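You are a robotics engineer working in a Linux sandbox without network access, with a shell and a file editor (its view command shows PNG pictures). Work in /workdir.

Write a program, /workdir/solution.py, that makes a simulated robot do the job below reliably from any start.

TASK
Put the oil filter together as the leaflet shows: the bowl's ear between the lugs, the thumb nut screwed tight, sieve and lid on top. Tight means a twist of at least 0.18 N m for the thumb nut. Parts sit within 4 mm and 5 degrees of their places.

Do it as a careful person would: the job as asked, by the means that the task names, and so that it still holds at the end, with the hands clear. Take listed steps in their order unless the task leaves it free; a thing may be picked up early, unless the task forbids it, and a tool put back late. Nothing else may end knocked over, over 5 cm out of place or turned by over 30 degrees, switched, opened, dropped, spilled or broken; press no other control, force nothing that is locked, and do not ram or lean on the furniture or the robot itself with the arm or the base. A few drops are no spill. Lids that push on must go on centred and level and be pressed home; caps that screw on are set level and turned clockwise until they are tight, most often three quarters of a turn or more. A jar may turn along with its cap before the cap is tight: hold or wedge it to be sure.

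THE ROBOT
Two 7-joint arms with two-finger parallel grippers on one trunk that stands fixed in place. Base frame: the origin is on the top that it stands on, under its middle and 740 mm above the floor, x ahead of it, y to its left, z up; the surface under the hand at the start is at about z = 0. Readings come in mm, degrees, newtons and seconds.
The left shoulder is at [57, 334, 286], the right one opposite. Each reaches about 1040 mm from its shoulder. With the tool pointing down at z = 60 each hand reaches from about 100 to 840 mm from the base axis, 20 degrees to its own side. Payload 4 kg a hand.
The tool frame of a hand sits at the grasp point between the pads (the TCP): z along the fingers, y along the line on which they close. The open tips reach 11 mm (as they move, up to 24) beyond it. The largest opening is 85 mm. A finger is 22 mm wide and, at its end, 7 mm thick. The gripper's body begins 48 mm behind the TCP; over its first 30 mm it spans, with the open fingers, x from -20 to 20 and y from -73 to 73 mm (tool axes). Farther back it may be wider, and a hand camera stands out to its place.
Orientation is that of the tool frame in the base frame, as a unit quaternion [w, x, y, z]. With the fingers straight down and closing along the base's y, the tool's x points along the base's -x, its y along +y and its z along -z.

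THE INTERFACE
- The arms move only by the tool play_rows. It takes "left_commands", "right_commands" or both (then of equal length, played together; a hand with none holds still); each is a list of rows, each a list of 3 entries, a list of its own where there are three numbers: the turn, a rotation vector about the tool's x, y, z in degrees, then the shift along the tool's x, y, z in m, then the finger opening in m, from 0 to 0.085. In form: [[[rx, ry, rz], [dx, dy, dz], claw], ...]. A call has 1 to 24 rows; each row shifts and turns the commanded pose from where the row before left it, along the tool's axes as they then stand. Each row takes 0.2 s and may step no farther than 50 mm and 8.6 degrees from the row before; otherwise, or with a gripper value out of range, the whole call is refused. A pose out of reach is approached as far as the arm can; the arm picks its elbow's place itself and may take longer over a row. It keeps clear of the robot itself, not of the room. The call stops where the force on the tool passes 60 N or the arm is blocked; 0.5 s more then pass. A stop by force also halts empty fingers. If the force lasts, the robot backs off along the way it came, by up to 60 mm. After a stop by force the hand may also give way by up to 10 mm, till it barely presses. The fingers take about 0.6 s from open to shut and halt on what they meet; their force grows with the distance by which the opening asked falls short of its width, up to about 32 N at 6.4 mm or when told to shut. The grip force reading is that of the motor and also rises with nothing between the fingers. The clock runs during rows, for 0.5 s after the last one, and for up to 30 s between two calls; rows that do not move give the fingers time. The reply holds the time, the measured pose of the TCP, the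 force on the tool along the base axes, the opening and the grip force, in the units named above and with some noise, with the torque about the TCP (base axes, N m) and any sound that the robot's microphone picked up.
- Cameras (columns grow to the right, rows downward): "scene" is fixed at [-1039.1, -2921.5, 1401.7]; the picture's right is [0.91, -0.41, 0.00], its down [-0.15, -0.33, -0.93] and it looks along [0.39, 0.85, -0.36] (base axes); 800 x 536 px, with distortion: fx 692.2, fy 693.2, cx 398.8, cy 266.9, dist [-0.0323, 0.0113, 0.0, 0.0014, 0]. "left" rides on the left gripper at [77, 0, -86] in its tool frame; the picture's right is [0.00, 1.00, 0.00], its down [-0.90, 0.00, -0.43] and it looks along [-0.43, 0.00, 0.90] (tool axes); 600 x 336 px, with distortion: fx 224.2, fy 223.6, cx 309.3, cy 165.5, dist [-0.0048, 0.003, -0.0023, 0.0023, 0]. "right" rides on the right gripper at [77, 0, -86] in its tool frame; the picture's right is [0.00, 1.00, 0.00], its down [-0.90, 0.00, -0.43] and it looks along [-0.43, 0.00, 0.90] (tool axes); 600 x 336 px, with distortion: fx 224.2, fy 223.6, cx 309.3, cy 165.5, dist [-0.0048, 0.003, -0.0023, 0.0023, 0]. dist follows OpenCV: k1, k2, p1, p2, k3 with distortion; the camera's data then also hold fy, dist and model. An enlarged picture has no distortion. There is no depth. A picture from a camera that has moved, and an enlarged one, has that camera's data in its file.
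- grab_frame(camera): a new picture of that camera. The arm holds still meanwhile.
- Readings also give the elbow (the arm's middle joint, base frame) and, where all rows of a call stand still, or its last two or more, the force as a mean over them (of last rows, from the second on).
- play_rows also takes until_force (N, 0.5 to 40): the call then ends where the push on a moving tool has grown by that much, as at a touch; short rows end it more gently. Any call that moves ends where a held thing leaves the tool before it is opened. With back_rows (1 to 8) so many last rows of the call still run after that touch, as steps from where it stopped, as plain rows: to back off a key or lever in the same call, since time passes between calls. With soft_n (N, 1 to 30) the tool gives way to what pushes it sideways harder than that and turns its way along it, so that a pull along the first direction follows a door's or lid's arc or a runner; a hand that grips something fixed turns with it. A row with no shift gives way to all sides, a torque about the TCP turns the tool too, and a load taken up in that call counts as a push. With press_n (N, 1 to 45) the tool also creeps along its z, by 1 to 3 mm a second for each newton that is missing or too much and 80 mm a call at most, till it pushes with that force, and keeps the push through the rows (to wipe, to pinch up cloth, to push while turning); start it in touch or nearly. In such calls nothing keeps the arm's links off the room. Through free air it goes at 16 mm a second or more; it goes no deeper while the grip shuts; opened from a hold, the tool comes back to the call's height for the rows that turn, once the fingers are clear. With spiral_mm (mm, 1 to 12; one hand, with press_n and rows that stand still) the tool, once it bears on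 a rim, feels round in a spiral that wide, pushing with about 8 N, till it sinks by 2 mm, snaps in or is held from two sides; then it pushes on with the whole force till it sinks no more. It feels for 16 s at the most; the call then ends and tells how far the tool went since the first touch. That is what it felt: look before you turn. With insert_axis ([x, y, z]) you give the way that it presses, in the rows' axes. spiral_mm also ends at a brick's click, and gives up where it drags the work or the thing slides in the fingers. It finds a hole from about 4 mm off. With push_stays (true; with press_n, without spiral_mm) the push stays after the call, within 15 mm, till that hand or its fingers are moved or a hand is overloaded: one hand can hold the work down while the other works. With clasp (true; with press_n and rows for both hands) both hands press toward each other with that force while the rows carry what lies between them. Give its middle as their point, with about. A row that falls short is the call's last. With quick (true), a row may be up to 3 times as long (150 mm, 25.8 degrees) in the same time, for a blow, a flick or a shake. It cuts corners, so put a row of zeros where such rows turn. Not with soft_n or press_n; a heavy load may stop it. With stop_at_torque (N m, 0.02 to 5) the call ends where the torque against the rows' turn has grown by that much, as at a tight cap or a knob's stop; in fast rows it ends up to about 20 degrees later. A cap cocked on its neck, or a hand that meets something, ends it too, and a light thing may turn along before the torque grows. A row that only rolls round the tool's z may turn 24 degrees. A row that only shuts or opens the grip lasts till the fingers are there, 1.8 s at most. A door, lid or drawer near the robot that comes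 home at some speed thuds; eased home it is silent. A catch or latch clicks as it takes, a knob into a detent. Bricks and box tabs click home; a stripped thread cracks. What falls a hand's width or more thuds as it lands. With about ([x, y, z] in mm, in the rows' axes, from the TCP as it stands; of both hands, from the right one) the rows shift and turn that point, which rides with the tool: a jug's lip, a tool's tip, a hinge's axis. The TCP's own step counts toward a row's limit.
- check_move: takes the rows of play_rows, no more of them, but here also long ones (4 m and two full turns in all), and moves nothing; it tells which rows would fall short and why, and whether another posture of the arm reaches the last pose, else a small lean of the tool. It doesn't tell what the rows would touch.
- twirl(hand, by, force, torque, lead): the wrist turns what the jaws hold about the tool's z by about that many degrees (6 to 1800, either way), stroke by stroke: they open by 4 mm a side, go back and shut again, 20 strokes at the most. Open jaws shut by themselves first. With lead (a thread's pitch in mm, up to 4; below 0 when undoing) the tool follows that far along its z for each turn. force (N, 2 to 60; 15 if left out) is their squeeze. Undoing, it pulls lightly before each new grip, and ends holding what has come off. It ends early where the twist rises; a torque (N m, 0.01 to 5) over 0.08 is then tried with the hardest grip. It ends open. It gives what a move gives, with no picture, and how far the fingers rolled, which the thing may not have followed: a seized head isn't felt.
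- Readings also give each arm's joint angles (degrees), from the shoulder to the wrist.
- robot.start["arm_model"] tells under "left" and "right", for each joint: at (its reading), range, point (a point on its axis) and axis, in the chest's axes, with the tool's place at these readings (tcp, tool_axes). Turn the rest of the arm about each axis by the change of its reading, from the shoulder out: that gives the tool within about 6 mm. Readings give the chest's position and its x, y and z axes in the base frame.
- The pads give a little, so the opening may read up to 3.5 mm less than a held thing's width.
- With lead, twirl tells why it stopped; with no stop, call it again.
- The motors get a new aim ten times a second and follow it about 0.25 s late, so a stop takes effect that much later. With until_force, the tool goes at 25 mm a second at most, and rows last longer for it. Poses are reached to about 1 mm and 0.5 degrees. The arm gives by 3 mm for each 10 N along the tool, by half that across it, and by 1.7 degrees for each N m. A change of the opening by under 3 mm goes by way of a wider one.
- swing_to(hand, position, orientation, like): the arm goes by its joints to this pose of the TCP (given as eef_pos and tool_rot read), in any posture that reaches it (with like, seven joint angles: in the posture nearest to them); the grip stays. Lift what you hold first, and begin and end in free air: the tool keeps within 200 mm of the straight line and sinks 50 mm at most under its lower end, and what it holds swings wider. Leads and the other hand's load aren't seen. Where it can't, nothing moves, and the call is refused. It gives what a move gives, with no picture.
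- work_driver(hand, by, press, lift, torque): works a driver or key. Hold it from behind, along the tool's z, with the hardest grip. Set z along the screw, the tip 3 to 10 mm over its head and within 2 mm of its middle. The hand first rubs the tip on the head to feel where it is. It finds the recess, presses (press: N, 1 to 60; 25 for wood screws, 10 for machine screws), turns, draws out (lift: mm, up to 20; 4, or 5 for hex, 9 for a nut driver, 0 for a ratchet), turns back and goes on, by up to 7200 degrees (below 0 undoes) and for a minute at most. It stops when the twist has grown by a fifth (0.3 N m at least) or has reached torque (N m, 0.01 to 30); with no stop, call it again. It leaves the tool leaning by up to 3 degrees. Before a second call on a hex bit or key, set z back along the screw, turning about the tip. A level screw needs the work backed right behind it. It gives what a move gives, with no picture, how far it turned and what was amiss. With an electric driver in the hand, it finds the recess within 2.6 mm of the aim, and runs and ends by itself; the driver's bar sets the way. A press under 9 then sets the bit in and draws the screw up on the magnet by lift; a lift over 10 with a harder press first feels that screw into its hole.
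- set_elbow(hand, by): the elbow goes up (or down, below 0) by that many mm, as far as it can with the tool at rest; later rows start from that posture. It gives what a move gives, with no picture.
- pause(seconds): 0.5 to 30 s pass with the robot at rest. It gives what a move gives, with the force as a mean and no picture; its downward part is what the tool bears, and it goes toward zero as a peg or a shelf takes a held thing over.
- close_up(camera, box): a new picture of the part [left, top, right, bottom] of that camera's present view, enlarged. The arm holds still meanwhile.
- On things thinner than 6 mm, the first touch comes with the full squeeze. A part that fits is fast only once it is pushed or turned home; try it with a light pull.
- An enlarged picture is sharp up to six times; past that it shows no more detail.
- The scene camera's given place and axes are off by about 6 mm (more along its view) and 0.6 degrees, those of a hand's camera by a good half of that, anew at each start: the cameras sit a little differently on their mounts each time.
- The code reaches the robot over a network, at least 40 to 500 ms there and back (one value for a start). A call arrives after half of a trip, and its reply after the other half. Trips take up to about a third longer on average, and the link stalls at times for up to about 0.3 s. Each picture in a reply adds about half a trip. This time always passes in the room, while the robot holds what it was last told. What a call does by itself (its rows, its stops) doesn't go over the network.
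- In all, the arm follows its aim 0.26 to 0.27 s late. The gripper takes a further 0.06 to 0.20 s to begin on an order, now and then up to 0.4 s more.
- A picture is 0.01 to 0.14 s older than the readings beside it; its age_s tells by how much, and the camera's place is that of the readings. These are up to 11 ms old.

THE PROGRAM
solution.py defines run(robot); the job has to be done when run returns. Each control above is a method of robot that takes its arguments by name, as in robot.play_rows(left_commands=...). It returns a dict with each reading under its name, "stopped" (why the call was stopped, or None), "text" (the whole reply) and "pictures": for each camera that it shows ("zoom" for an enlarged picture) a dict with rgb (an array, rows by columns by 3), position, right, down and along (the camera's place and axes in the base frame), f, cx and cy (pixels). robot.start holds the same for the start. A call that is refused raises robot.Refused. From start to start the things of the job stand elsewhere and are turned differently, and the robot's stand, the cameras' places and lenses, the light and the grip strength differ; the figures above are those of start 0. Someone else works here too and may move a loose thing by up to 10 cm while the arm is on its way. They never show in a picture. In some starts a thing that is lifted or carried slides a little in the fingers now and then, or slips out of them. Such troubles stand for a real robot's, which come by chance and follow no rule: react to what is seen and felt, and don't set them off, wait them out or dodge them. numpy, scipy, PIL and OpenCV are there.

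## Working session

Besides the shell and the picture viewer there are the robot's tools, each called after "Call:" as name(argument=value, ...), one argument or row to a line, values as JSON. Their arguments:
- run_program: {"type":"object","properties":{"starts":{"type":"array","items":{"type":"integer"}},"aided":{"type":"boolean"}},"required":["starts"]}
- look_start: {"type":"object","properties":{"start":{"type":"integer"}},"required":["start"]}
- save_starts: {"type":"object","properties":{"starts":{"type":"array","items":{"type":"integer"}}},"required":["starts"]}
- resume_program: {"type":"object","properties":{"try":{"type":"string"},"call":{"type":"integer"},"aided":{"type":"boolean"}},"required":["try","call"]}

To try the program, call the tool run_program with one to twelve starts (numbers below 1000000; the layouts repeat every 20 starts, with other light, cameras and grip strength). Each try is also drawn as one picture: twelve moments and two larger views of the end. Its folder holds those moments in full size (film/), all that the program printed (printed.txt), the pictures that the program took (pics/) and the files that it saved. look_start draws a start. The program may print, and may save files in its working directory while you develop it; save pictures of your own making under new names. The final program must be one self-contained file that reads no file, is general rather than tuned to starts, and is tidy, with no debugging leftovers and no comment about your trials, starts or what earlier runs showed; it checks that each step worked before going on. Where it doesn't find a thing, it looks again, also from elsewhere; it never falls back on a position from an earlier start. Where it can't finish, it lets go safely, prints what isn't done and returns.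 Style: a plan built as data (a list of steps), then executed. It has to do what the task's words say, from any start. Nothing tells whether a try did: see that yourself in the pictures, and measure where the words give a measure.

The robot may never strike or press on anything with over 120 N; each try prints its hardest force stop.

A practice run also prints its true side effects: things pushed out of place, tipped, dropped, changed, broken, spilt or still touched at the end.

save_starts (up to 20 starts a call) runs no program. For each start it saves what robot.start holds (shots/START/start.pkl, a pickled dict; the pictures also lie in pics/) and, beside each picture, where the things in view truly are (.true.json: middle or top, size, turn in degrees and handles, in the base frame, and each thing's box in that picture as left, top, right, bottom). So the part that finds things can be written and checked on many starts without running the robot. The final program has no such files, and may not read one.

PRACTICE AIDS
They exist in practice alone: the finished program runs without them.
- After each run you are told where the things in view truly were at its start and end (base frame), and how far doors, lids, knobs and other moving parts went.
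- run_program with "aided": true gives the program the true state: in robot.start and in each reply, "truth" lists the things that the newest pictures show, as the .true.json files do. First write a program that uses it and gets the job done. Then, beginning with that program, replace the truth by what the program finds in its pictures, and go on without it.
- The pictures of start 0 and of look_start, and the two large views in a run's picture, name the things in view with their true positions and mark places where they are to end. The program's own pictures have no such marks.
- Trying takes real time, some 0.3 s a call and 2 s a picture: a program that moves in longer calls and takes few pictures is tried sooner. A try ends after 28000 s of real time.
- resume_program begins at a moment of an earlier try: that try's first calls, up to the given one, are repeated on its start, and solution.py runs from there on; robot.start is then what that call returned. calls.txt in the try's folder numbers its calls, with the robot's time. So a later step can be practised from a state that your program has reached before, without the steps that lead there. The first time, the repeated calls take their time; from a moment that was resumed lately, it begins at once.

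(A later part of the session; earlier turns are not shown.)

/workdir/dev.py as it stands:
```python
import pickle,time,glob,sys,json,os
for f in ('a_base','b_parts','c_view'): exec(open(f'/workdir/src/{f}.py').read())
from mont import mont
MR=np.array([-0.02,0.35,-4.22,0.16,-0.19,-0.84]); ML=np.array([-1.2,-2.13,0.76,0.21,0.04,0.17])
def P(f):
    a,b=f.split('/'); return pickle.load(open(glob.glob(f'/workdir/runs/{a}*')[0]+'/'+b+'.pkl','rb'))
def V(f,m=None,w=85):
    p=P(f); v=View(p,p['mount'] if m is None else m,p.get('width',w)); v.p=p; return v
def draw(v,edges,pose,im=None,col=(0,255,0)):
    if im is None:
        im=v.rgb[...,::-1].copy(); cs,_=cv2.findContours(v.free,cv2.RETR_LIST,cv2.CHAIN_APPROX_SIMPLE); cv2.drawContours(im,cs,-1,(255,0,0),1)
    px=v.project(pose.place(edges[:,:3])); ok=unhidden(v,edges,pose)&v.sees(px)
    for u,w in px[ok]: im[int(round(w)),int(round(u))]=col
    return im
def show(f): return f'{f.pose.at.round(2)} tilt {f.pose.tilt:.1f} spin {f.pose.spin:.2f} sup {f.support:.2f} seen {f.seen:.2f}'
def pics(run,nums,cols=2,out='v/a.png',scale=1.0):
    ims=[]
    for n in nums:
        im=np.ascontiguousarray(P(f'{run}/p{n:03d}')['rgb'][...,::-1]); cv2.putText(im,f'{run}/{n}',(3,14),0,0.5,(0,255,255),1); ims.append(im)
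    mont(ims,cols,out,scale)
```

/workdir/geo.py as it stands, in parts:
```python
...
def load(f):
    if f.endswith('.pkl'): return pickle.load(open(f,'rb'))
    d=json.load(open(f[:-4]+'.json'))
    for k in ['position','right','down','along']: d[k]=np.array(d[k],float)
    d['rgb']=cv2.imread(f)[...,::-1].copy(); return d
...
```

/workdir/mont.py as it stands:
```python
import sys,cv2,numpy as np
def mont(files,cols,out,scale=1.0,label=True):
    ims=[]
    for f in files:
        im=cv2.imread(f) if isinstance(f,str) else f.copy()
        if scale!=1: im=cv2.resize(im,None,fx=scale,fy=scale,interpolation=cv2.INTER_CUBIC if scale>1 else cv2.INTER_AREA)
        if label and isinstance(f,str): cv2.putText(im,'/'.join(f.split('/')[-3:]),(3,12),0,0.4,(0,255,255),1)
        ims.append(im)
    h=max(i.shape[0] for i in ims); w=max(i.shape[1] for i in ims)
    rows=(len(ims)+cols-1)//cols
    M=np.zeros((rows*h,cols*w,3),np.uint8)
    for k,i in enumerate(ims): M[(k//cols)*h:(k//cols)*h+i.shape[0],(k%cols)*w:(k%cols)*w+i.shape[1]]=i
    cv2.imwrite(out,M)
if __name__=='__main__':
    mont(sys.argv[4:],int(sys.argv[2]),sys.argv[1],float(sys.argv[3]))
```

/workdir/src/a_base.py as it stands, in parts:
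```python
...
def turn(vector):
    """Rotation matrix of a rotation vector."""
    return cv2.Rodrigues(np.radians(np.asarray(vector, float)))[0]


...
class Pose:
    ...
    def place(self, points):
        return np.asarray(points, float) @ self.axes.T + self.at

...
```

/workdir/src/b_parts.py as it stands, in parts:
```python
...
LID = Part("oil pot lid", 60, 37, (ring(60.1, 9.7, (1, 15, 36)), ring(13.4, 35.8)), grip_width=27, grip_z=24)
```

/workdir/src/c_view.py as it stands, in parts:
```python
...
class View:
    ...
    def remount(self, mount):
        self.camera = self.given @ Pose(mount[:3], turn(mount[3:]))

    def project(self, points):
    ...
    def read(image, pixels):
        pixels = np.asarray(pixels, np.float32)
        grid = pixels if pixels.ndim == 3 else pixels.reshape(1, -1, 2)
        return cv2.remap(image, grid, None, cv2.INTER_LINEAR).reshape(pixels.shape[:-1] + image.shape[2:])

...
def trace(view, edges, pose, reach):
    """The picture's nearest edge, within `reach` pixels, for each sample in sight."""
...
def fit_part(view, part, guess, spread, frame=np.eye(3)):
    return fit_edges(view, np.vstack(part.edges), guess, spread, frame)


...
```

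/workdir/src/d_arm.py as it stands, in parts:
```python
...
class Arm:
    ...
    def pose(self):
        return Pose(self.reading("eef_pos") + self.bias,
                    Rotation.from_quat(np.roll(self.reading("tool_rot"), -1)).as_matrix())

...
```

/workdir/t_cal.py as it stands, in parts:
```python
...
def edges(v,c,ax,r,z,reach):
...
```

Call:
run_program(
  starts=[21,22,24,25,26,28,29,31,32,34,37,38],
  aided=true,
)

```text
start 21: the program ran to its end; ended at 69 s after 49 calls; force stops 0; side effects: none; picture: runs/015_start21/film.png
truly, at the start (base frame, mm): oil pot middle [374.0, 230.0, 56.0], turned 2.0 degrees; strainer bowl middle [279.0, 484.0, 49.0], turned 42.0 degrees; felt disc middle [188.0, -111.0, 9.0], turned -123.0 degrees; charcoal cartridge middle [434.0, -233.0, 11.0], turned -123.0 degrees; pressure plate middle [312.0, -219.0, 7.0], turned 85.0 degrees; crumb sieve middle [432.0, 504.0, 21.0], turned -80.0 degrees; oil pot lid middle [345.0, 24.0, 27.0], turned -90.0 degrees; thumb nut middle [514.0, -34.0, 17.0], turned -116.0 degrees; oil filter leaflet middle [630.0, 234.0, 133.0], turned -90.0 degrees; beige prep board middle [365.0, -31.0, 7.0], turned -90.0 degrees; grey prep board middle [345.0, 489.0, 4.0], turned -80.0 degrees
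truly, at the end (base frame, mm): oil pot middle [374.0, 230.0, 56.0], turned 2.0 degrees; strainer bowl middle [279.0, 484.0, 49.0], turned 42.0 degrees; felt disc middle [188.0, -111.0, 9.0], turned -123.0 degrees; charcoal cartridge middle [434.0, -233.0, 11.0], turned -123.0 degrees; pressure plate middle [312.0, -219.0, 7.0], turned 85.0 degrees; crumb sieve middle [432.0, 504.0, 21.0], turned -80.0 degrees; oil pot lid middle [345.0, 24.0, 27.0], turned -90.0 degrees; thumb nut middle [514.0, -34.0, 17.0], turned -116.0 degrees; beige prep board middle [365.0, -31.0, 7.0], turned -90.0 degrees; oil filter leaflet middle [630.0, 234.0, 133.0], turned -90.0 degrees

start 22: the program ran to its end; ended at 80 s after 48 calls; force stops 0; side effects: none; picture: runs/015_start22/film.png
truly, at the start (base frame, mm): oil pot middle [252.0, 265.0, 56.0], turned -169.0 degrees; strainer bowl middle [272.0, 524.0, 49.0], turned 26.0 degrees; felt disc middle [193.0, 8.0, 10.0], turned 47.0 degrees; charcoal cartridge middle [256.0, -150.0, 19.0], turned 116.0 degrees; pressure plate middle [602.0, -122.0, 7.0], turned -154.0 degrees; crumb sieve middle [425.0, 501.0, 21.0], turned -96.0 degrees; oil pot lid middle [345.0, 24.0, 27.0], turned -90.0 degrees; thumb nut middle [501.0, -22.0, 17.0], turned 152.0 degrees; oil filter leaflet middle [630.0, 234.0, 133.0], turned -90.0 degrees; beige prep board middle [365.0, -31.0, 7.0], turned -90.0 degrees; grey prep board middle [338.0, 510.0, 4.0], turned -96.0 degrees
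truly, at the end (base frame, mm): oil pot middle [252.0, 265.0, 56.0], turned -169.0 degrees; strainer bowl middle [272.0, 524.0, 49.0], turned 26.0 degrees; felt disc middle [193.0, 8.0, 10.0], turned 47.0 degrees; charcoal cartridge middle [256.0, -150.0, 19.0], turned 116.0 degrees; pressure plate middle [602.0, -122.0, 7.0], turned -154.0 degrees; crumb sieve middle [425.0, 501.0, 21.0], turned -96.0 degrees; oil pot lid middle [345.0, 24.0, 27.0], turned -90.0 degrees; thumb nut middle [501.0, -22.0, 17.0], turned 152.0 degrees; beige prep board middle [365.0, -31.0, 7.0], turned -90.0 degrees; oil filter leaflet middle [630.0, 234.0, 133.0], turned -90.0 degrees

start 24: the program ran to its end; ended at 72 s after 46 calls; force stops 0; side effects: none; picture: runs/015_start24/film.png
truly, at the start (base frame, mm): oil pot middle [332.0, 263.0, 56.0], turned -173.0 degrees; strainer bowl middle [289.0, 538.0, 49.0], turned 26.0 degrees; felt disc middle [228.0, 97.0, 12.0], turned -88.0 degrees; charcoal cartridge middle [270.0, -246.0, 11.0], turned 84.0 degrees; pressure plate middle [485.0, -186.0, 11.0], turned 24.0 degrees; crumb sieve middle [442.0, 514.0, 21.0], turned -96.0 degrees; oil pot lid middle [345.0, 24.0, 27.0], turned -90.0 degrees; thumb nut middle [490.0, -51.0, 17.0], turned 33.0 degrees; oil filter leaflet middle [630.0, 234.0, 133.0], turned -90.0 degrees; beige prep board middle [365.0, -31.0, 7.0], turned -90.0 degrees; grey prep board middle [354.0, 524.0, 4.0], turned -96.0 degrees
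truly, at the end (base frame, mm): oil pot middle [332.0, 263.0, 56.0], turned -173.0 degrees; strainer bowl middle [289.0, 538.0, 49.0], turned 26.0 degrees; felt disc middle [228.0, 97.0, 12.0], turned -88.0 degrees; charcoal cartridge middle [270.0, -246.0, 11.0], turned 84.0 degrees; pressure plate middle [485.0, -186.0, 11.0], turned 24.0 degrees; crumb sieve middle [442.0, 514.0, 21.0], turned -96.0 degrees; oil pot lid middle [345.0, 24.0, 27.0], turned -90.0 degrees; thumb nut middle [490.0, -51.0, 17.0], turned 33.0 degrees; beige prep board middle [365.0, -31.0, 7.0], turned -90.0 degrees; pink prep board middle [230.0, -81.0, -150.0], turned -90.0 degrees; oil filter leaflet middle [630.0, 234.0, 133.0], turned -90.0 degrees

start 25: the program ran to its end; ended at 79 s after 47 calls; force stops 0; side effects: none; picture: runs/015_start25/film.png
truly, at the start (base frame, mm): oil pot middle [345.0, 184.0, 56.0], turned -103.0 degrees; strainer bowl middle [225.0, 430.0, 49.0], turned 34.0 degrees; felt disc middle [418.0, -49.0, 12.0], turned 2.0 degrees; charcoal cartridge middle [551.0, -95.0, 11.0], turned 1.0 degrees; pressure plate middle [377.0, -270.0, 7.0], turned -178.0 degrees; crumb sieve middle [379.0, 427.0, 21.0], turned -88.0 degrees; oil pot lid middle [295.0, -26.0, 27.0], turned -90.0 degrees; thumb nut middle [447.0, -161.0, 17.0], turned -90.0 degrees; oil filter leaflet middle [580.0, 184.0, 133.0], turned -90.0 degrees; beige prep board middle [315.0, -81.0, 7.0], turned -90.0 degrees; grey prep board middle [291.0, 425.0, 4.0], turned -88.0 degrees
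truly, at the end (base frame, mm): oil pot middle [345.0, 184.0, 56.0], turned -103.0 degrees; strainer bowl middle [225.0, 430.0, 49.0], turned 34.0 degrees; felt disc middle [418.0, -49.0, 12.0], turned 2.0 degrees; charcoal cartridge middle [551.0, -95.0, 11.0], turned 1.0 degrees; pressure plate middle [377.0, -270.0, 7.0], turned -178.0 degrees; crumb sieve middle [379.0, 427.0, 21.0], turned -88.0 degrees; oil pot lid middle [295.0, -26.0, 27.0], turned -90.0 degrees; thumb nut middle [447.0, -161.0, 17.0], turned -90.0 degrees; beige prep board middle [315.0, -81.0, 7.0], turned -90.0 degrees; oil filter leaflet middle [580.0, 184.0, 133.0], turned -90.0 degrees

start 26: the program ran to its end; ended at 86 s after 48 calls; force stops 0; side effects: none; picture: runs/015_start26/film.png
truly, at the start (base frame, mm): oil pot middle [256.0, 260.0, 56.0], turned 178.0 degrees; strainer bowl middle [278.0, 533.0, 49.0], turned 28.0 degrees; felt disc middle [469.0, -231.0, 4.0], turned 46.0 degrees; charcoal cartridge middle [124.0, 1.0, 11.0], turned -18.0 degrees; pressure plate middle [371.0, -171.0, 12.0], turned -140.0 degrees; crumb sieve middle [431.0, 515.0, 21.0], turned -94.0 degrees; oil pot lid middle [326.0, 22.0, 27.0], turned -62.0 degrees; thumb nut middle [501.0, -48.0, 17.0], turned 26.0 degrees; oil filter leaflet middle [630.0, 234.0, 133.0], turned -90.0 degrees; beige prep board middle [365.0, -31.0, 7.0], turned -90.0 degrees
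truly, at the end (base frame, mm): oil pot middle [256.0, 260.0, 56.0], turned 178.0 degrees; strainer bowl middle [278.0, 533.0, 49.0], turned 28.0 degrees; felt disc middle [469.0, -231.0, 4.0], turned 46.0 degrees; charcoal cartridge middle [124.0, 1.0, 11.0], turned -18.0 degrees; pressure plate middle [371.0, -171.0, 12.0], turned -140.0 degrees; crumb sieve middle [431.0, 515.0, 21.0], turned -94.0 degrees; oil pot lid middle [326.0, 22.0, 27.0], turned -62.0 degrees; thumb nut middle [501.0, -48.0, 17.0], turned 26.0 degrees; beige prep board middle [365.0, -31.0, 7.0], turned -90.0 degrees; oil filter leaflet middle [630.0, 234.0, 133.0], turned -90.0 degrees

start 28: the program ran to its end; ended at 82 s after 50 calls; force stops 0; side effects: none; picture: runs/015_start28/film.png
truly, at the start (base frame, mm): oil pot middle [227.0, 238.0, 56.0], turned -4.0 degrees; strainer bowl middle [174.0, 462.0, 49.0], turned 172.0 degrees; felt disc middle [103.0, 60.0, 12.0], turned -132.0 degrees; charcoal cartridge middle [301.0, -89.0, 19.0], turned -52.0 degrees; pressure plate middle [312.0, -233.0, 7.0], turned -34.0 degrees; crumb sieve middle [342.0, 515.0, 21.0], turned -88.0 degrees; oil pot lid middle [245.0, 24.0, 27.0], turned -90.0 degrees; thumb nut middle [406.0, -92.0, 17.0], turned -104.0 degrees; oil filter leaflet middle [530.0, 234.0, 133.0], turned -90.0 degrees; beige prep board middle [265.0, -31.0, 7.0], turned -90.0 degrees; grey prep board middle [254.0, 511.0, 4.0], turned -88.0 degrees
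truly, at the end (base frame, mm): oil pot middle [227.0, 238.0, 56.0], turned -4.0 degrees; strainer bowl middle [174.0, 462.0, 49.0], turned 172.0 degrees; felt disc middle [103.0, 60.0, 12.0], turned -132.0 degrees; charcoal cartridge middle [301.0, -89.0, 19.0], turned -52.0 degrees; pressure plate middle [312.0, -233.0, 7.0], turned -34.0 degrees; crumb sieve middle [342.0, 515.0, 21.0], turned -88.0 degrees; oil pot lid middle [245.0, 24.0, 27.0], turned -90.0 degrees; thumb nut middle [406.0, -92.0, 17.0], turned -104.0 degrees; beige prep board middle [265.0, -31.0, 7.0], turned -90.0 degrees; oil filter leaflet middle [530.0, 234.0, 133.0], turned -90.0 degrees

start 29: the program ran to its end; ended at 71 s after 47 calls; force stops 0; side effects: none; picture: runs/015_start29/film.png
truly, at the start (base frame, mm): oil pot middle [254.0, 234.0, 56.0], turned -96.0 degrees; strainer bowl middle [196.0, 495.0, 49.0], turned 32.0 degrees; felt disc middle [119.0, -128.0, 12.0], turned -167.0 degrees; charcoal cartridge middle [484.0, -68.0, 11.0], turned 6.0 degrees; pressure plate middle [104.0, 81.0, 15.0], turned -6.0 degrees; crumb sieve middle [351.0, 489.0, 21.0], turned -90.0 degrees; oil pot lid middle [238.0, 28.0, 27.0], turned -91.0 degrees; thumb nut middle [369.0, -55.0, 17.0], turned 54.0 degrees; oil filter leaflet middle [530.0, 234.0, 133.0], turned -90.0 degrees; beige prep board middle [257.0, -27.0, 7.0], turned -91.0 degrees; grey prep board middle [263.0, 488.0, 4.0], turned -90.0 degrees
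truly, at the end (base frame, mm): oil pot middle [254.0, 234.0, 56.0], turned -96.0 degrees; strainer bowl middle [196.0, 495.0, 49.0], turned 32.0 degrees; felt disc middle [119.0, -128.0, 12.0], turned -167.0 degrees; charcoal cartridge middle [484.0, -68.0, 11.0], turned 6.0 degrees; pressure plate middle [104.0, 81.0, 15.0], turned -6.0 degrees; crumb sieve middle [351.0, 489.0, 21.0], turned -90.0 degrees; oil pot lid middle [238.0, 28.0, 27.0], turned -91.0 degrees; thumb nut middle [369.0, -55.0, 17.0], turned 54.0 degrees; beige prep board middle [257.0, -27.0, 7.0], turned -91.0 degrees; oil filter leaflet middle [530.0, 234.0, 133.0], turned -90.0 degrees

start 31: the program ran to its end; ended at 87 s after 47 calls; force stops 0; side effects: none; picture: runs/015_start31/film.png
truly, at the start (base frame, mm): oil pot middle [172.0, 156.0, 56.0], turned 178.0 degrees; strainer bowl middle [262.0, 360.0, 49.0], turned 94.0 degrees; felt disc middle [198.0, -228.0, 10.0], turned 162.0 degrees; charcoal cartridge middle [329.0, 90.0, 11.0], turned 0.0 degrees; pressure plate middle [231.0, -117.0, 15.0], turned 170.0 degrees; crumb sieve middle [435.0, 372.0, 21.0], turned -86.0 degrees; oil pot lid middle [345.0, -76.0, 27.0], turned -90.0 degrees; thumb nut middle [497.0, -211.0, 17.0], turned -90.0 degrees; oil filter leaflet middle [630.0, 134.0, 133.0], turned -90.0 degrees; beige prep board middle [365.0, -131.0, 7.0], turned -90.0 degrees; grey prep board middle [348.0, 366.0, 4.0], turned -86.0 degrees
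truly, at the end (base frame, mm): oil pot middle [172.0, 156.0, 56.0], turned 178.0 degrees; strainer bowl middle [262.0, 360.0, 49.0], turned 94.0 degrees; felt disc middle [198.0, -228.0, 10.0], turned 162.0 degrees; charcoal cartridge middle [329.0, 90.0, 11.0], turned 0.0 degrees; pressure plate middle [231.0, -117.0, 15.0], turned 170.0 degrees; crumb sieve middle [435.0, 372.0, 21.0], turned -86.0 degrees; oil pot lid middle [345.0, -76.0, 27.0], turned -90.0 degrees; thumb nut middle [497.0, -211.0, 17.0], turned -90.0 degrees; beige prep board middle [365.0, -131.0, 7.0], turned -90.0 degrees; pink prep board middle [230.0, -181.0, -150.0], turned -90.0 degrees; oil filter leaflet middle [630.0, 134.0, 133.0], turned -90.0 degrees

start 32: the program ran to its end; ended at 75 s after 47 calls; force stops 0; side effects: none; picture: runs/015_start32/film.png
truly, at the start (base frame, mm): oil pot middle [312.0, 162.0, 56.0], turned -15.0 degrees; strainer bowl middle [296.0, 433.0, 49.0], turned 32.0 degrees; felt disc middle [360.0, -264.0, 11.0], turned -170.0 degrees; charcoal cartridge middle [109.0, -63.0, 11.0], turned -153.0 degrees; pressure plate middle [506.0, -310.0, 7.0], turned -147.0 degrees; crumb sieve middle [450.0, 426.0, 21.0], turned -90.0 degrees; oil pot lid middle [331.0, -75.0, 27.0], turned 36.0 degrees; thumb nut middle [515.0, -196.0, 17.0], turned -14.0 degrees; oil filter leaflet middle [630.0, 134.0, 133.0], turned -90.0 degrees; beige prep board middle [365.0, -131.0, 7.0], turned -90.0 degrees
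truly, at the end (base frame, mm): oil pot middle [312.0, 162.0, 56.0], turned -15.0 degrees; strainer bowl middle [296.0, 433.0, 49.0], turned 32.0 degrees; felt disc middle [360.0, -264.0, 11.0], turned -170.0 degrees; charcoal cartridge middle [109.0, -63.0, 11.0], turned -153.0 degrees; pressure plate middle [506.0, -310.0, 7.0], turned -147.0 degrees; crumb sieve middle [450.0, 426.0, 21.0], turned -90.0 degrees; oil pot lid middle [331.0, -75.0, 27.0], turned 36.0 degrees; thumb nut middle [515.0, -196.0, 17.0], turned -14.0 degrees; beige prep board middle [365.0, -131.0, 7.0], turned -90.0 degrees; oil filter leaflet middle [630.0, 134.0, 133.0], turned -90.0 degrees

start 34: the program ran to its end; ended at 84 s after 48 calls; force stops 0; side effects: none; picture: runs/015_start34/film.png
truly, at the start (base frame, mm): oil pot middle [316.0, 182.0, 56.0], turned -150.0 degrees; strainer bowl middle [285.0, 457.0, 49.0], turned 36.0 degrees; felt disc middle [312.0, -168.0, 12.0], turned 120.0 degrees; charcoal cartridge middle [123.0, -36.0, 11.0], turned 163.0 degrees; pressure plate middle [535.0, -187.0, 12.0], turned 165.0 degrees; crumb sieve middle [440.0, 462.0, 21.0], turned -86.0 degrees; oil pot lid middle [345.0, -26.0, 27.0], turned -90.0 degrees; thumb nut middle [480.0, -94.0, 17.0], turned 111.0 degrees; oil filter leaflet middle [635.0, 243.0, 133.0], turned -90.0 degrees; beige prep board middle [365.0, -81.0, 7.0], turned -90.0 degrees; grey prep board middle [352.0, 455.0, 4.0], turned -86.0 degrees
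truly, at the end (base frame, mm): oil pot middle [316.0, 182.0, 56.0], turned -150.0 degrees; strainer bowl middle [285.0, 457.0, 49.0], turned 36.0 degrees; felt disc middle [312.0, -168.0, 12.0], turned 120.0 degrees; charcoal cartridge middle [123.0, -36.0, 11.0], turned 163.0 degrees; pressure plate middle [535.0, -187.0, 12.0], turned 165.0 degrees; crumb sieve middle [440.0, 462.0, 21.0], turned -86.0 degrees; oil pot lid middle [345.0, -26.0, 27.0], turned -90.0 degrees; thumb nut middle [480.0, -94.0, 17.0], turned 111.0 degrees; beige prep board middle [365.0, -81.0, 7.0], turned -90.0 degrees; oil filter leaflet middle [635.0, 243.0, 133.0], turned -90.0 degrees

start 37: the program ran to its end; ended at 73 s after 49 calls; force stops 0; side effects: none; picture: runs/015_start37/film.png
truly, at the start (base frame, mm): oil pot middle [364.0, 254.0, 56.0], turned -160.0 degrees; strainer bowl middle [274.0, 500.0, 49.0], turned 36.0 degrees; felt disc middle [214.0, -207.0, 4.0], turned 107.0 degrees; charcoal cartridge middle [459.0, 83.0, 19.0], turned 43.0 degrees; pressure plate middle [597.0, -96.0, 7.0], turned -157.0 degrees; crumb sieve middle [429.0, 505.0, 21.0], turned -86.0 degrees; oil pot lid middle [333.0, 11.0, 27.0], turned -91.0 degrees; thumb nut middle [479.0, -47.0, 17.0], turned -144.0 degrees; beige prep board middle [352.0, -44.0, 7.0], turned -91.0 degrees; oil filter leaflet middle [630.0, 234.0, 133.0], turned -90.0 degrees
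truly, at the end (base frame, mm): oil pot middle [364.0, 254.0, 56.0], turned -160.0 degrees; strainer bowl middle [274.0, 500.0, 49.0], turned 36.0 degrees; felt disc middle [214.0, -207.0, 4.0], turned 107.0 degrees; charcoal cartridge middle [459.0, 83.0, 19.0], turned 43.0 degrees; pressure plate middle [597.0, -96.0, 7.0], turned -157.0 degrees; crumb sieve middle [429.0, 505.0, 21.0], turned -86.0 degrees; oil pot lid middle [333.0, 11.0, 27.0], turned -91.0 degrees; thumb nut middle [479.0, -47.0, 17.0], turned -144.0 degrees; beige prep board middle [352.0, -44.0, 7.0], turned -91.0 degrees; oil filter leaflet middle [630.0, 234.0, 133.0], turned -90.0 degrees

start 38: the program ran to its end; ended at 73 s after 49 calls; force stops 0; side effects: none; picture: runs/015_start38/film.png
truly, at the start (base frame, mm): oil pot middle [353.0, 133.0, 56.0], turned -172.0 degrees; strainer bowl middle [277.0, 373.0, 49.0], turned -6.0 degrees; felt disc middle [116.0, -110.0, 4.0], turned 78.0 degrees; charcoal cartridge middle [201.0, -194.0, 18.0], turned -155.0 degrees; pressure plate middle [566.0, -183.0, 7.0], turned -20.0 degrees; crumb sieve middle [443.0, 381.0, 21.0], turned -92.0 degrees; oil pot lid middle [334.0, -62.0, 27.0], turned -169.0 degrees; thumb nut middle [497.0, -211.0, 17.0], turned -90.0 degrees; beige prep board middle [365.0, -131.0, 7.0], turned -90.0 degrees; oil filter leaflet middle [630.0, 134.0, 133.0], turned -90.0 degrees; grey prep board middle [355.0, 384.0, 4.0], turned -92.0 degrees
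truly, at the end (base frame, mm): oil pot middle [353.0, 133.0, 56.0], turned -172.0 degrees; strainer bowl middle [277.0, 373.0, 49.0], turned -6.0 degrees; felt disc middle [116.0, -110.0, 4.0], turned 78.0 degrees; charcoal cartridge middle [201.0, -194.0, 18.0], turned -155.0 degrees; pressure plate middle [566.0, -183.0, 7.0], turned -20.0 degrees; crumb sieve middle [443.0, 381.0, 21.0], turned -92.0 degrees; oil pot lid middle [334.0, -62.0, 27.0], turned -169.0 degrees; thumb nut middle [497.0, -211.0, 17.0], turned -90.0 degrees; beige prep board middle [365.0, -131.0, 7.0], turned -90.0 degrees; oil filter leaflet middle [630.0, 134.0, 133.0], turned -90.0 degrees
```

```bash
cd /workdir && cat > t_c.py <<'E'
exec(open('dev.py').read())
np.set_printoptions(suppress=True,precision=2,linewidth=170)
def cal(views,guess,ff=False):
    rim=LID.edges[0]; traces=[]
    for v in views:
        f=fit_part(v,LID,guess,[5,5,4,1,1,0]); found,normal,_,hit=trace(v,rim,f.pose,2.0)
        if f.support>0.6: traces.append((v,found,normal,hit))
        else: print('bad',show(f))
    F=[t[0].focal.copy() for t in traces]
    doubt=np.array([4,4,4,1,1,1,10,10,10,5,5,0.003,0.01 if ff else 1e-6])
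    def misses(x,sep=False):
        x=x*doubt; pose=Pose(guess.at+x[6:9],turn([x[9],x[10],0])); pts=pose.place(rim[:,:3]*[1+x[11],1+x[11],1]); o=[]
        for (v,found,normal,hit),f in zip(traces,F):
            v.remount(x[:6]); v.focal=f*(1+x[12]); o.append(((v.project(pts)-found)*normal).sum(1)[hit])
        return o if sep else np.concatenate(o+[0.5*x/doubt])
    s=least_squares(misses,np.zeros(13),loss='cauchy',f_scale=0.4,max_nfev=60); x=s.x*doubt
    return x,np.array([np.median(np.abs(m)) for m in misses(s.x,True)]),guess.at+x[6:9]
M={}
for d in sorted(glob.glob('runs/015_*')):
    idx,T=pickle.load(open(d+'/idx.pkl','rb')); r=d.split('/')[1]; g=Pose(np.array(T['oil pot lid']['centre'])*[1,1,0]+[0,0,8])
    for side in ('left','right'):
        for ff in (False,True):
            x,res,at=cal([V(f'{r}/p{n:03d}') for n in idx[side]],g,ff)
            if not ff: M[r,side]=x[:6]; print(r[-2:],side[0],x[:6],at,x[9:11],round(x[11]*60,2),res,end=' ')
            else: print('f%',round(x[12]*100,2))
pickle.dump(M,open('mounts.pkl','wb'))
E
time python3 t_c.py
```

```text
21 l [ 0.19  0.77 -1.61 -0.31  0.36 -0.21] [345.78  23.1    7.07] [-0.31 -0.28] -0.11 [0.12 0.11 0.13 0.13 0.13 0.14] f% -0.57
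bad [345.73  21.85   9.93] tilt 1.0 spin 0.00 sup 0.53 seen 1.00
bad [344.85  22.96   6.31] tilt 1.9 spin 0.01 sup 0.58 seen 1.00
bad [343.84  19.96   5.93] tilt 1.9 spin 0.00 sup 0.59 seen 1.00
bad [346.2   25.44   9.93] tilt 0.9 spin -0.00 sup 0.45 seen 1.00
21 r [-1.12 -1.77 -1.71  0.21 -0.18 -0.04] [345.77  23.86   1.02] [ 0.03 -0.23] -0.0 [0.06 0.06] bad [345.73  21.85   9.93] tilt 1.0 spin 0.00 sup 0.53 seen 1.00
bad [344.85  22.96   6.31] tilt 1.9 spin 0.01 sup 0.58 seen 1.00
bad [343.84  19.96   5.93] tilt 1.9 spin 0.00 sup 0.59 seen 1.00
bad [346.2   25.44   9.93] tilt 0.9 spin -0.00 sup 0.45 seen 1.00
f% -0.14
22 l [-1.32  2.28 -0.95  0.44 -0.04  0.07] [344.68  23.56   7.59] [-0.22 -0.16] -0.19 [0.13 0.12 0.1  0.09 0.09 2.99] f% -0.46
22 r [ 1.1   3.52  3.84  0.38 -0.17  0.12] [344.35  23.94   7.72] [0.03 0.08] -0.09 [0.1  0.09 0.31 0.13 0.11 0.12] f% -0.35
24 l [ 1.52  1.73  4.88  0.26 -0.05  0.26] [344.03  24.15   6.75] [-0.1  0. ] -0.06 [0.29 0.16 0.25 0.11 0.1  0.24] f% 0.01
24 r [ 1.18 -1.01  3.02  0.1   0.43 -0.12] [344.11  24.59   7.35] [0.13 0.05] -0.14 [0.19 0.09 0.2  0.16 0.14 0.25] f% -0.66
bad [295.46 -26.05   8.82] tilt 0.9 spin 0.00 sup 0.40 seen 1.00
bad [290.22 -20.28   7.57] tilt 1.5 spin 0.01 sup 0.46 seen 1.00
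bad [293.09 -21.94   4.08] tilt 0.8 spin 0.00 sup 0.52 seen 1.00
25 l [ -1.12 -83.11 190.07  -2.94   5.2  -10.59] [ 283.41  -74.09 -294.92] [-0.21  3.45] 22.84 [0.17 0.42 1.09] bad [295.46 -26.05   8.82] tilt 0.9 spin 0.00 sup 0.40 seen 1.00
bad [290.22 -20.28   7.57] tilt 1.5 spin 0.01 sup 0.46 seen 1.00
bad [293.09 -21.94   4.08] tilt 0.8 spin 0.00 sup 0.52 seen 1.00
f% -10.93
bad [294.07 -25.58   9.05] tilt 1.9 spin -0.01 sup 0.60 seen 1.00
25 r [ 0.64 -1.74 -1.43 -0.1  -0.07 -0.05] [294.11 -25.73   8.77] [-0.1  -0.12] -0.14 [0.18 0.1  0.11 0.12 0.12] bad [294.07 -25.58   9.05] tilt 1.9 spin -0.01 sup 0.60 seen 1.00
f% -0.51
bad [327.78  25.28  11.79] tilt 1.5 spin 0.01 sup 0.56 seen 1.00
26 l [-1.35  3.67 -1.78  0.42 -0.14 -0.19] [325.75  22.84   7.17] [-0.07 -0.02] -0.11 [0.08 0.08 0.4  0.1  0.13] bad [327.78  25.28  11.79] tilt 1.5 spin 0.01 sup 0.56 seen 1.00
f% 0.09
bad [323.6   22.38  12.26] tilt 1.5 spin 0.01 sup 0.56 seen 1.00
26 r [ 1.15 -4.77 -9.98 -0.38  0.1  -0.42] [325.9   22.95   8.41] [0.16 0.06] -0.18 [0.09 0.08 0.08 0.08 0.11] bad [323.6   22.38  12.26] tilt 1.5 spin 0.01 sup 0.56 seen 1.00
f% -0.06
bad [248.5   23.93  11.18] tilt 1.9 spin 0.01 sup 0.53 seen 1.00
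bad [241.16  23.01  10.64] tilt 1.7 spin 0.01 sup 0.52 seen 1.00
28 l [ 1.07 -2.68 -4.84  0.27  0.18  0.07] [245.26  24.14   6.69] [-0.14 -0.15] -0.06 [0.1  0.33 0.13 0.11] bad [248.5   23.93  11.18] tilt 1.9 spin 0.01 sup 0.53 seen 1.00
bad [241.16  23.01  10.64] tilt 1.7 spin 0.01 sup 0.52 seen 1.00
f% -1.28
28 r [-0.65 -1.01  5.47 -0.17 -0.54  0.15] [245.55  24.16   7.23] [-0.07  0.07] -0.14 [0.11 0.16 0.59 0.18 0.12 0.13] f% 0.51
29 l [ 2.27  2.87  1.67  0.5   0.04 -0.  ] [238.68  28.48   6.31] [-0.36 -0.23] -0.07 [0.19 0.12 0.41 0.13 0.19 0.5 ] f% -0.86
29 r [-4.55 -0.61  1.32 -0.23 -0.01 -0.31] [239.21  28.82   7.15] [ 0.04 -0.15] -0.11 [0.11 0.14 0.17 0.09 0.12 0.1 ] f% 0.36
31 l [ 0.85 -0.12  4.14  0.39  0.07 -0.17] [345.79 -75.93   7.17] [-0.23 -0.24] -0.19 [0.13 0.18 0.23 0.15 0.13 0.19] f% -0.47
bad [354.28 -68.49  13.12] tilt 1.3 spin -0.00 sup 0.55 seen 1.00
31 r [ 0.41  6.89  2.48  0.01 -0.14 -0.12] [345.66 -76.44   7.45] [0.16 0.02] -0.09 [0.08 0.08 0.07 0.1  0.09] bad [354.28 -68.49  13.12] tilt 1.3 spin -0.00 sup 0.55 seen 1.00
f% -0.0
32 l [ 0.06 -1.53 -1.2   0.3   0.08  0.01] [332.02 -74.74   7.02] [-0.08 -0.27] -0.05 [0.26 0.11 0.1  0.11 0.14 0.38] f% -0.39
32 r [ 0.77 -0.31  3.98 -0.23 -0.01  0.23] [332.14 -74.86   7.32] [-0.11 -0.09] -0.09 [0.09 0.12 0.4  0.09 0.12 0.09] f% -0.31
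34 l [-0.13  3.12  3.87  0.6  -0.13  0.1 ] [345.48 -26.13   6.65] [-0.27 -0.27] -0.2 [0.11 0.18 0.15 0.08 0.12 0.14] f% -0.6
34 r [ 1.69 -1.82  1.1   0.02  0.02  0.04] [345.16 -26.44   8.13] [-0.05 -0.05] -0.16 [0.09 0.08 0.35 0.18 0.14 0.14] f% -0.63
37 l [-2.07  3.28  2.33  0.28 -0.43 -0.  ] [332.5   11.49   6.52] [-0.32 -0.18] -0.14 [0.16 0.11 0.17 0.13 0.13 0.17] f% -0.26
37 r [ 0.54 -1.82  3.42  0.23  0.16 -0.22] [332.76  11.99   7.82] [-0.02  0.1 ] -0.14 [0.14 0.11 0.36 0.14 0.13 0.17] f% -0.39
38 l [ 2.55  1.59  0.31  0.46  0.41 -0.18] [334.37 -61.93   7.29] [-0.   -0.01] -0.05 [0.3  0.13 0.12 0.13 0.11 0.2 ] f% -0.16
bad [332.99 -61.16   3.65] tilt 1.5 spin -0.01 sup 0.60 seen 1.00
38 r [ 1.13 -1.67 -5.65 -0.68  0.19 -0.38] [334.29 -62.32   8.31] [ 0.01 -0.13] -0.17 [0.1  0.11 0.09 0.08 0.09] bad [332.99 -61.16   3.65] tilt 1.5 spin -0.01 sup 0.60 seen 1.00
f% -0.25
real	2m42.057s
user	2m29.806s
sys	0m10.651s
```

```bash
cd /workdir; ls; cat src/a_base.py src/b_parts.py
```

```text
dev.py
e1.py
e10.py
e2.py
e3.py
e4.py
e5.py
e6.py
e7.py
e8.py
e9.py
geo.py
lib0.py
lib1.py
mk.sh
mont.py
mounts.pkl
pics
pv.py
runs
shots
solution.py
src
start0
t_a.py
t_b.py
t_c.py
t_cal.py
t_fit.py
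t_m.py
t_m1.py
t_rz.py
t_step.py
tab.py
v
"""Assemble the oil filter as its leaflet shows.

Lengths are in mm, angles in degrees, forces in N, all in the base frame.
A part's own frame has its origin in the middle of its underside, z along its
axis and x toward its ear or handle.
"""
from dataclasses import dataclass

import cv2
import numpy as np
from scipy.optimize import least_squares
from scipy.spatial.transform import Rotation

# ------------------------------------------------------------------ geometry

UP = np.array([0.0, 0.0, 1.0])


def turn(vector):
    """Rotation matrix of a rotation vector."""
    return cv2.Rodrigues(np.radians(np.asarray(vector, float)))[0]


def turn_vector(matrix):
    return Rotation.from_matrix(matrix).as_rotvec(degrees=True)


def unit(vector):
    return np.asarray(vector, float) / max(np.linalg.norm(vector), 1e-12)


def angle_between(a, b):
    return np.degrees(np.arctan2(np.linalg.norm(np.cross(a, b)), np.dot(a, b)))


def angle_about(axis, a, b):
    return np.degrees(np.arctan2(np.dot(axis, np.cross(a, b)), np.dot(a, b)))


def align(a, b):
    """The shortest rotation that takes direction a to direction b."""
    return turn(unit(np.cross(a, b)) * angle_between(a, b))


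def level(degrees):
    """The horizontal direction with this bearing."""
    return np.array([np.cos(np.radians(degrees)), np.sin(np.radians(degrees)), 0.0])


def bearing(vector):
    return np.degrees(np.arctan2(vector[1], vector[0]))


def wrap(degrees):
    return (degrees + 180.0) % 360.0 - 180.0


def gap(a, b):
    """Horizontal distance."""
    return float(np.hypot(a[0] - b[0], a[1] - b[1]))


class Pose:
    def __init__(self, at, axes=None):
        self.at = np.array(at, float)
        self.axes = np.eye(3) if axes is None else axes

    def __matmul__(self, other):
        return Pose(self.place(other.at), self.axes @ other.axes)

    def place(self, points):
        return np.asarray(points, float) @ self.axes.T + self.at

    def local(self, points):
        return (np.asarray(points, float) - self.at) @ self.axes

    def inverse(self):
        return Pose(-self.at @ self.axes, self.axes.T)

    def shifted(self, shift):
        return Pose(self.at + shift, self.axes)

    def raised(self, height):
        return self.shifted(UP * height)

    def spun(self, degrees):
        return Pose(self.at, self.axes @ turn([0, 0, degrees]))

    @property
    def axis(self):
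        return self.axes[:, 2]

    @property
    def tilt(self):
        return angle_between(self.axis, UP)

    @property
    def spin(self):
        return bearing(self.axes[:, 0])


def hanging(heading, lean=0.0):
    """Tool axes: fingers down, camera toward `heading`, the tips leant toward the camera's side."""
    return turn([0, 0, heading]) @ np.diag([1.0, -1.0, -1.0]) @ turn([0, lean, 0])


# --------------------------------------------------------------------- parts

def ring(radius, z, gate=(0, 0, 0), flutes=0.0):
    """Edge samples of a circle: point, tangent and gate.

    A gate (side, radius, z) hides a sample unless its line of sight passes
    inside (side -1) or outside (side 1) that circle.
    """
    count = 72 if flutes else int(np.clip(2 * radius, 24, 96))
    angle = np.linspace(0, 2 * np.pi, count, endpoint=False)
    reach = radius + flutes * np.cos(12 * angle)
    points = np.stack([reach * np.cos(angle), reach * np.sin(angle), np.full(count, z)], 1)
    along = np.roll(points, -1, 0) - np.roll(points, 1, 0)
    return np.hstack([points, along / np.linalg.norm(along, axis=1)[:, None], np.tile(gate, (count, 1))])


def lines(gate, *segments):
    """Edge samples of straight segments and of their mirror images in y."""
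    rows = []
    for start, end in np.array(segments, float):
        count = int(np.linalg.norm(end - start)) + 1
        for mirror in ([1, 1, 1], [1, -1, 1]):
            rows.append(np.hstack([np.linspace(start, end, count) * mirror,
                                   np.tile(unit(end - start) * mirror, (count, 1)), np.tile(gate, (count, 1))]))
    return np.vstack(rows)


@dataclass(frozen=True, eq=False)
class Part:
    name: str
    radius: float
    height: float
    edges: tuple             # rings that show from above, the most telling first
    grip_width: float = 0.0  # what the fingers close on
    grip_z: float = 0.0      # height of the fingertips over the underside
    grip_radius: float = 0.0  # above 0: held by its wall, this far from the axis
    marker: object = None    # edges of the ear or handle, which tell how it is turned


POT = Part("oil pot", 66, 100, (ring(66, 100), ring(63, 100)),
           marker=lines((1, 64, 100), [(72, 14.5, 111), (80, 14.5, 111)], [(72, 8.9, 111), (80, 8.9, 111)],
                        [(84, 5.5, 90), (103, 5.5, 90)]))
BOWL = Part("strainer bowl", 66, 82,
            (ring(59, 82), ring(61.9, 82), ring(59, 47.5, (-1, 58, 82)), ring(30, 30, (-1, 58, 82))),
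            grip_width=3, grip_z=64, grip_radius=60.5,
            marker=lines((1, 63, 82), [(68, 8, 57), (93, 8, 57)], [(94, 1, 57), (94, 7, 57)]))
FELT = Part("felt disc", 28.4, 8, (ring(28.4, 7.6), ring(5.25, 8.2)), grip_width=57, grip_z=1.5)
CARTRIDGE = Part("charcoal cartridge", 27.5, 22, (ring(27.5, 21.8), ring(5.25, 22.2), ring(27.5, 0.8, (1, 28.5, 22))),
                 grip_width=55, grip_z=9)
PLATE = Part("pressure plate", 28.3, 13, (ring(28.3, 1.6, (1, 11, 13)), ring(4.75, 12.7), ring(9.8, 12.7)),
             grip_width=20, grip_z=3.5)
NUT = Part("thumb nut", 16, 18, (ring(15.25, 18.2, flutes=0.72), ring(4.25, 18.2)), grip_width=31, grip_z=4)
SIEVE = Part("crumb sieve", 63.5, 26, (ring(55.5, 26), ring(58, 26), ring(63.5, 14.3, (1, 59, 26))),
             grip_width=3, grip_z=15.5, grip_radius=56.5)
LID = Part("oil pot lid", 60, 37, (ring(60.1, 9.7, (1, 15, 36)), ring(13.4, 35.8)), grip_width=27, grip_z=24)
```

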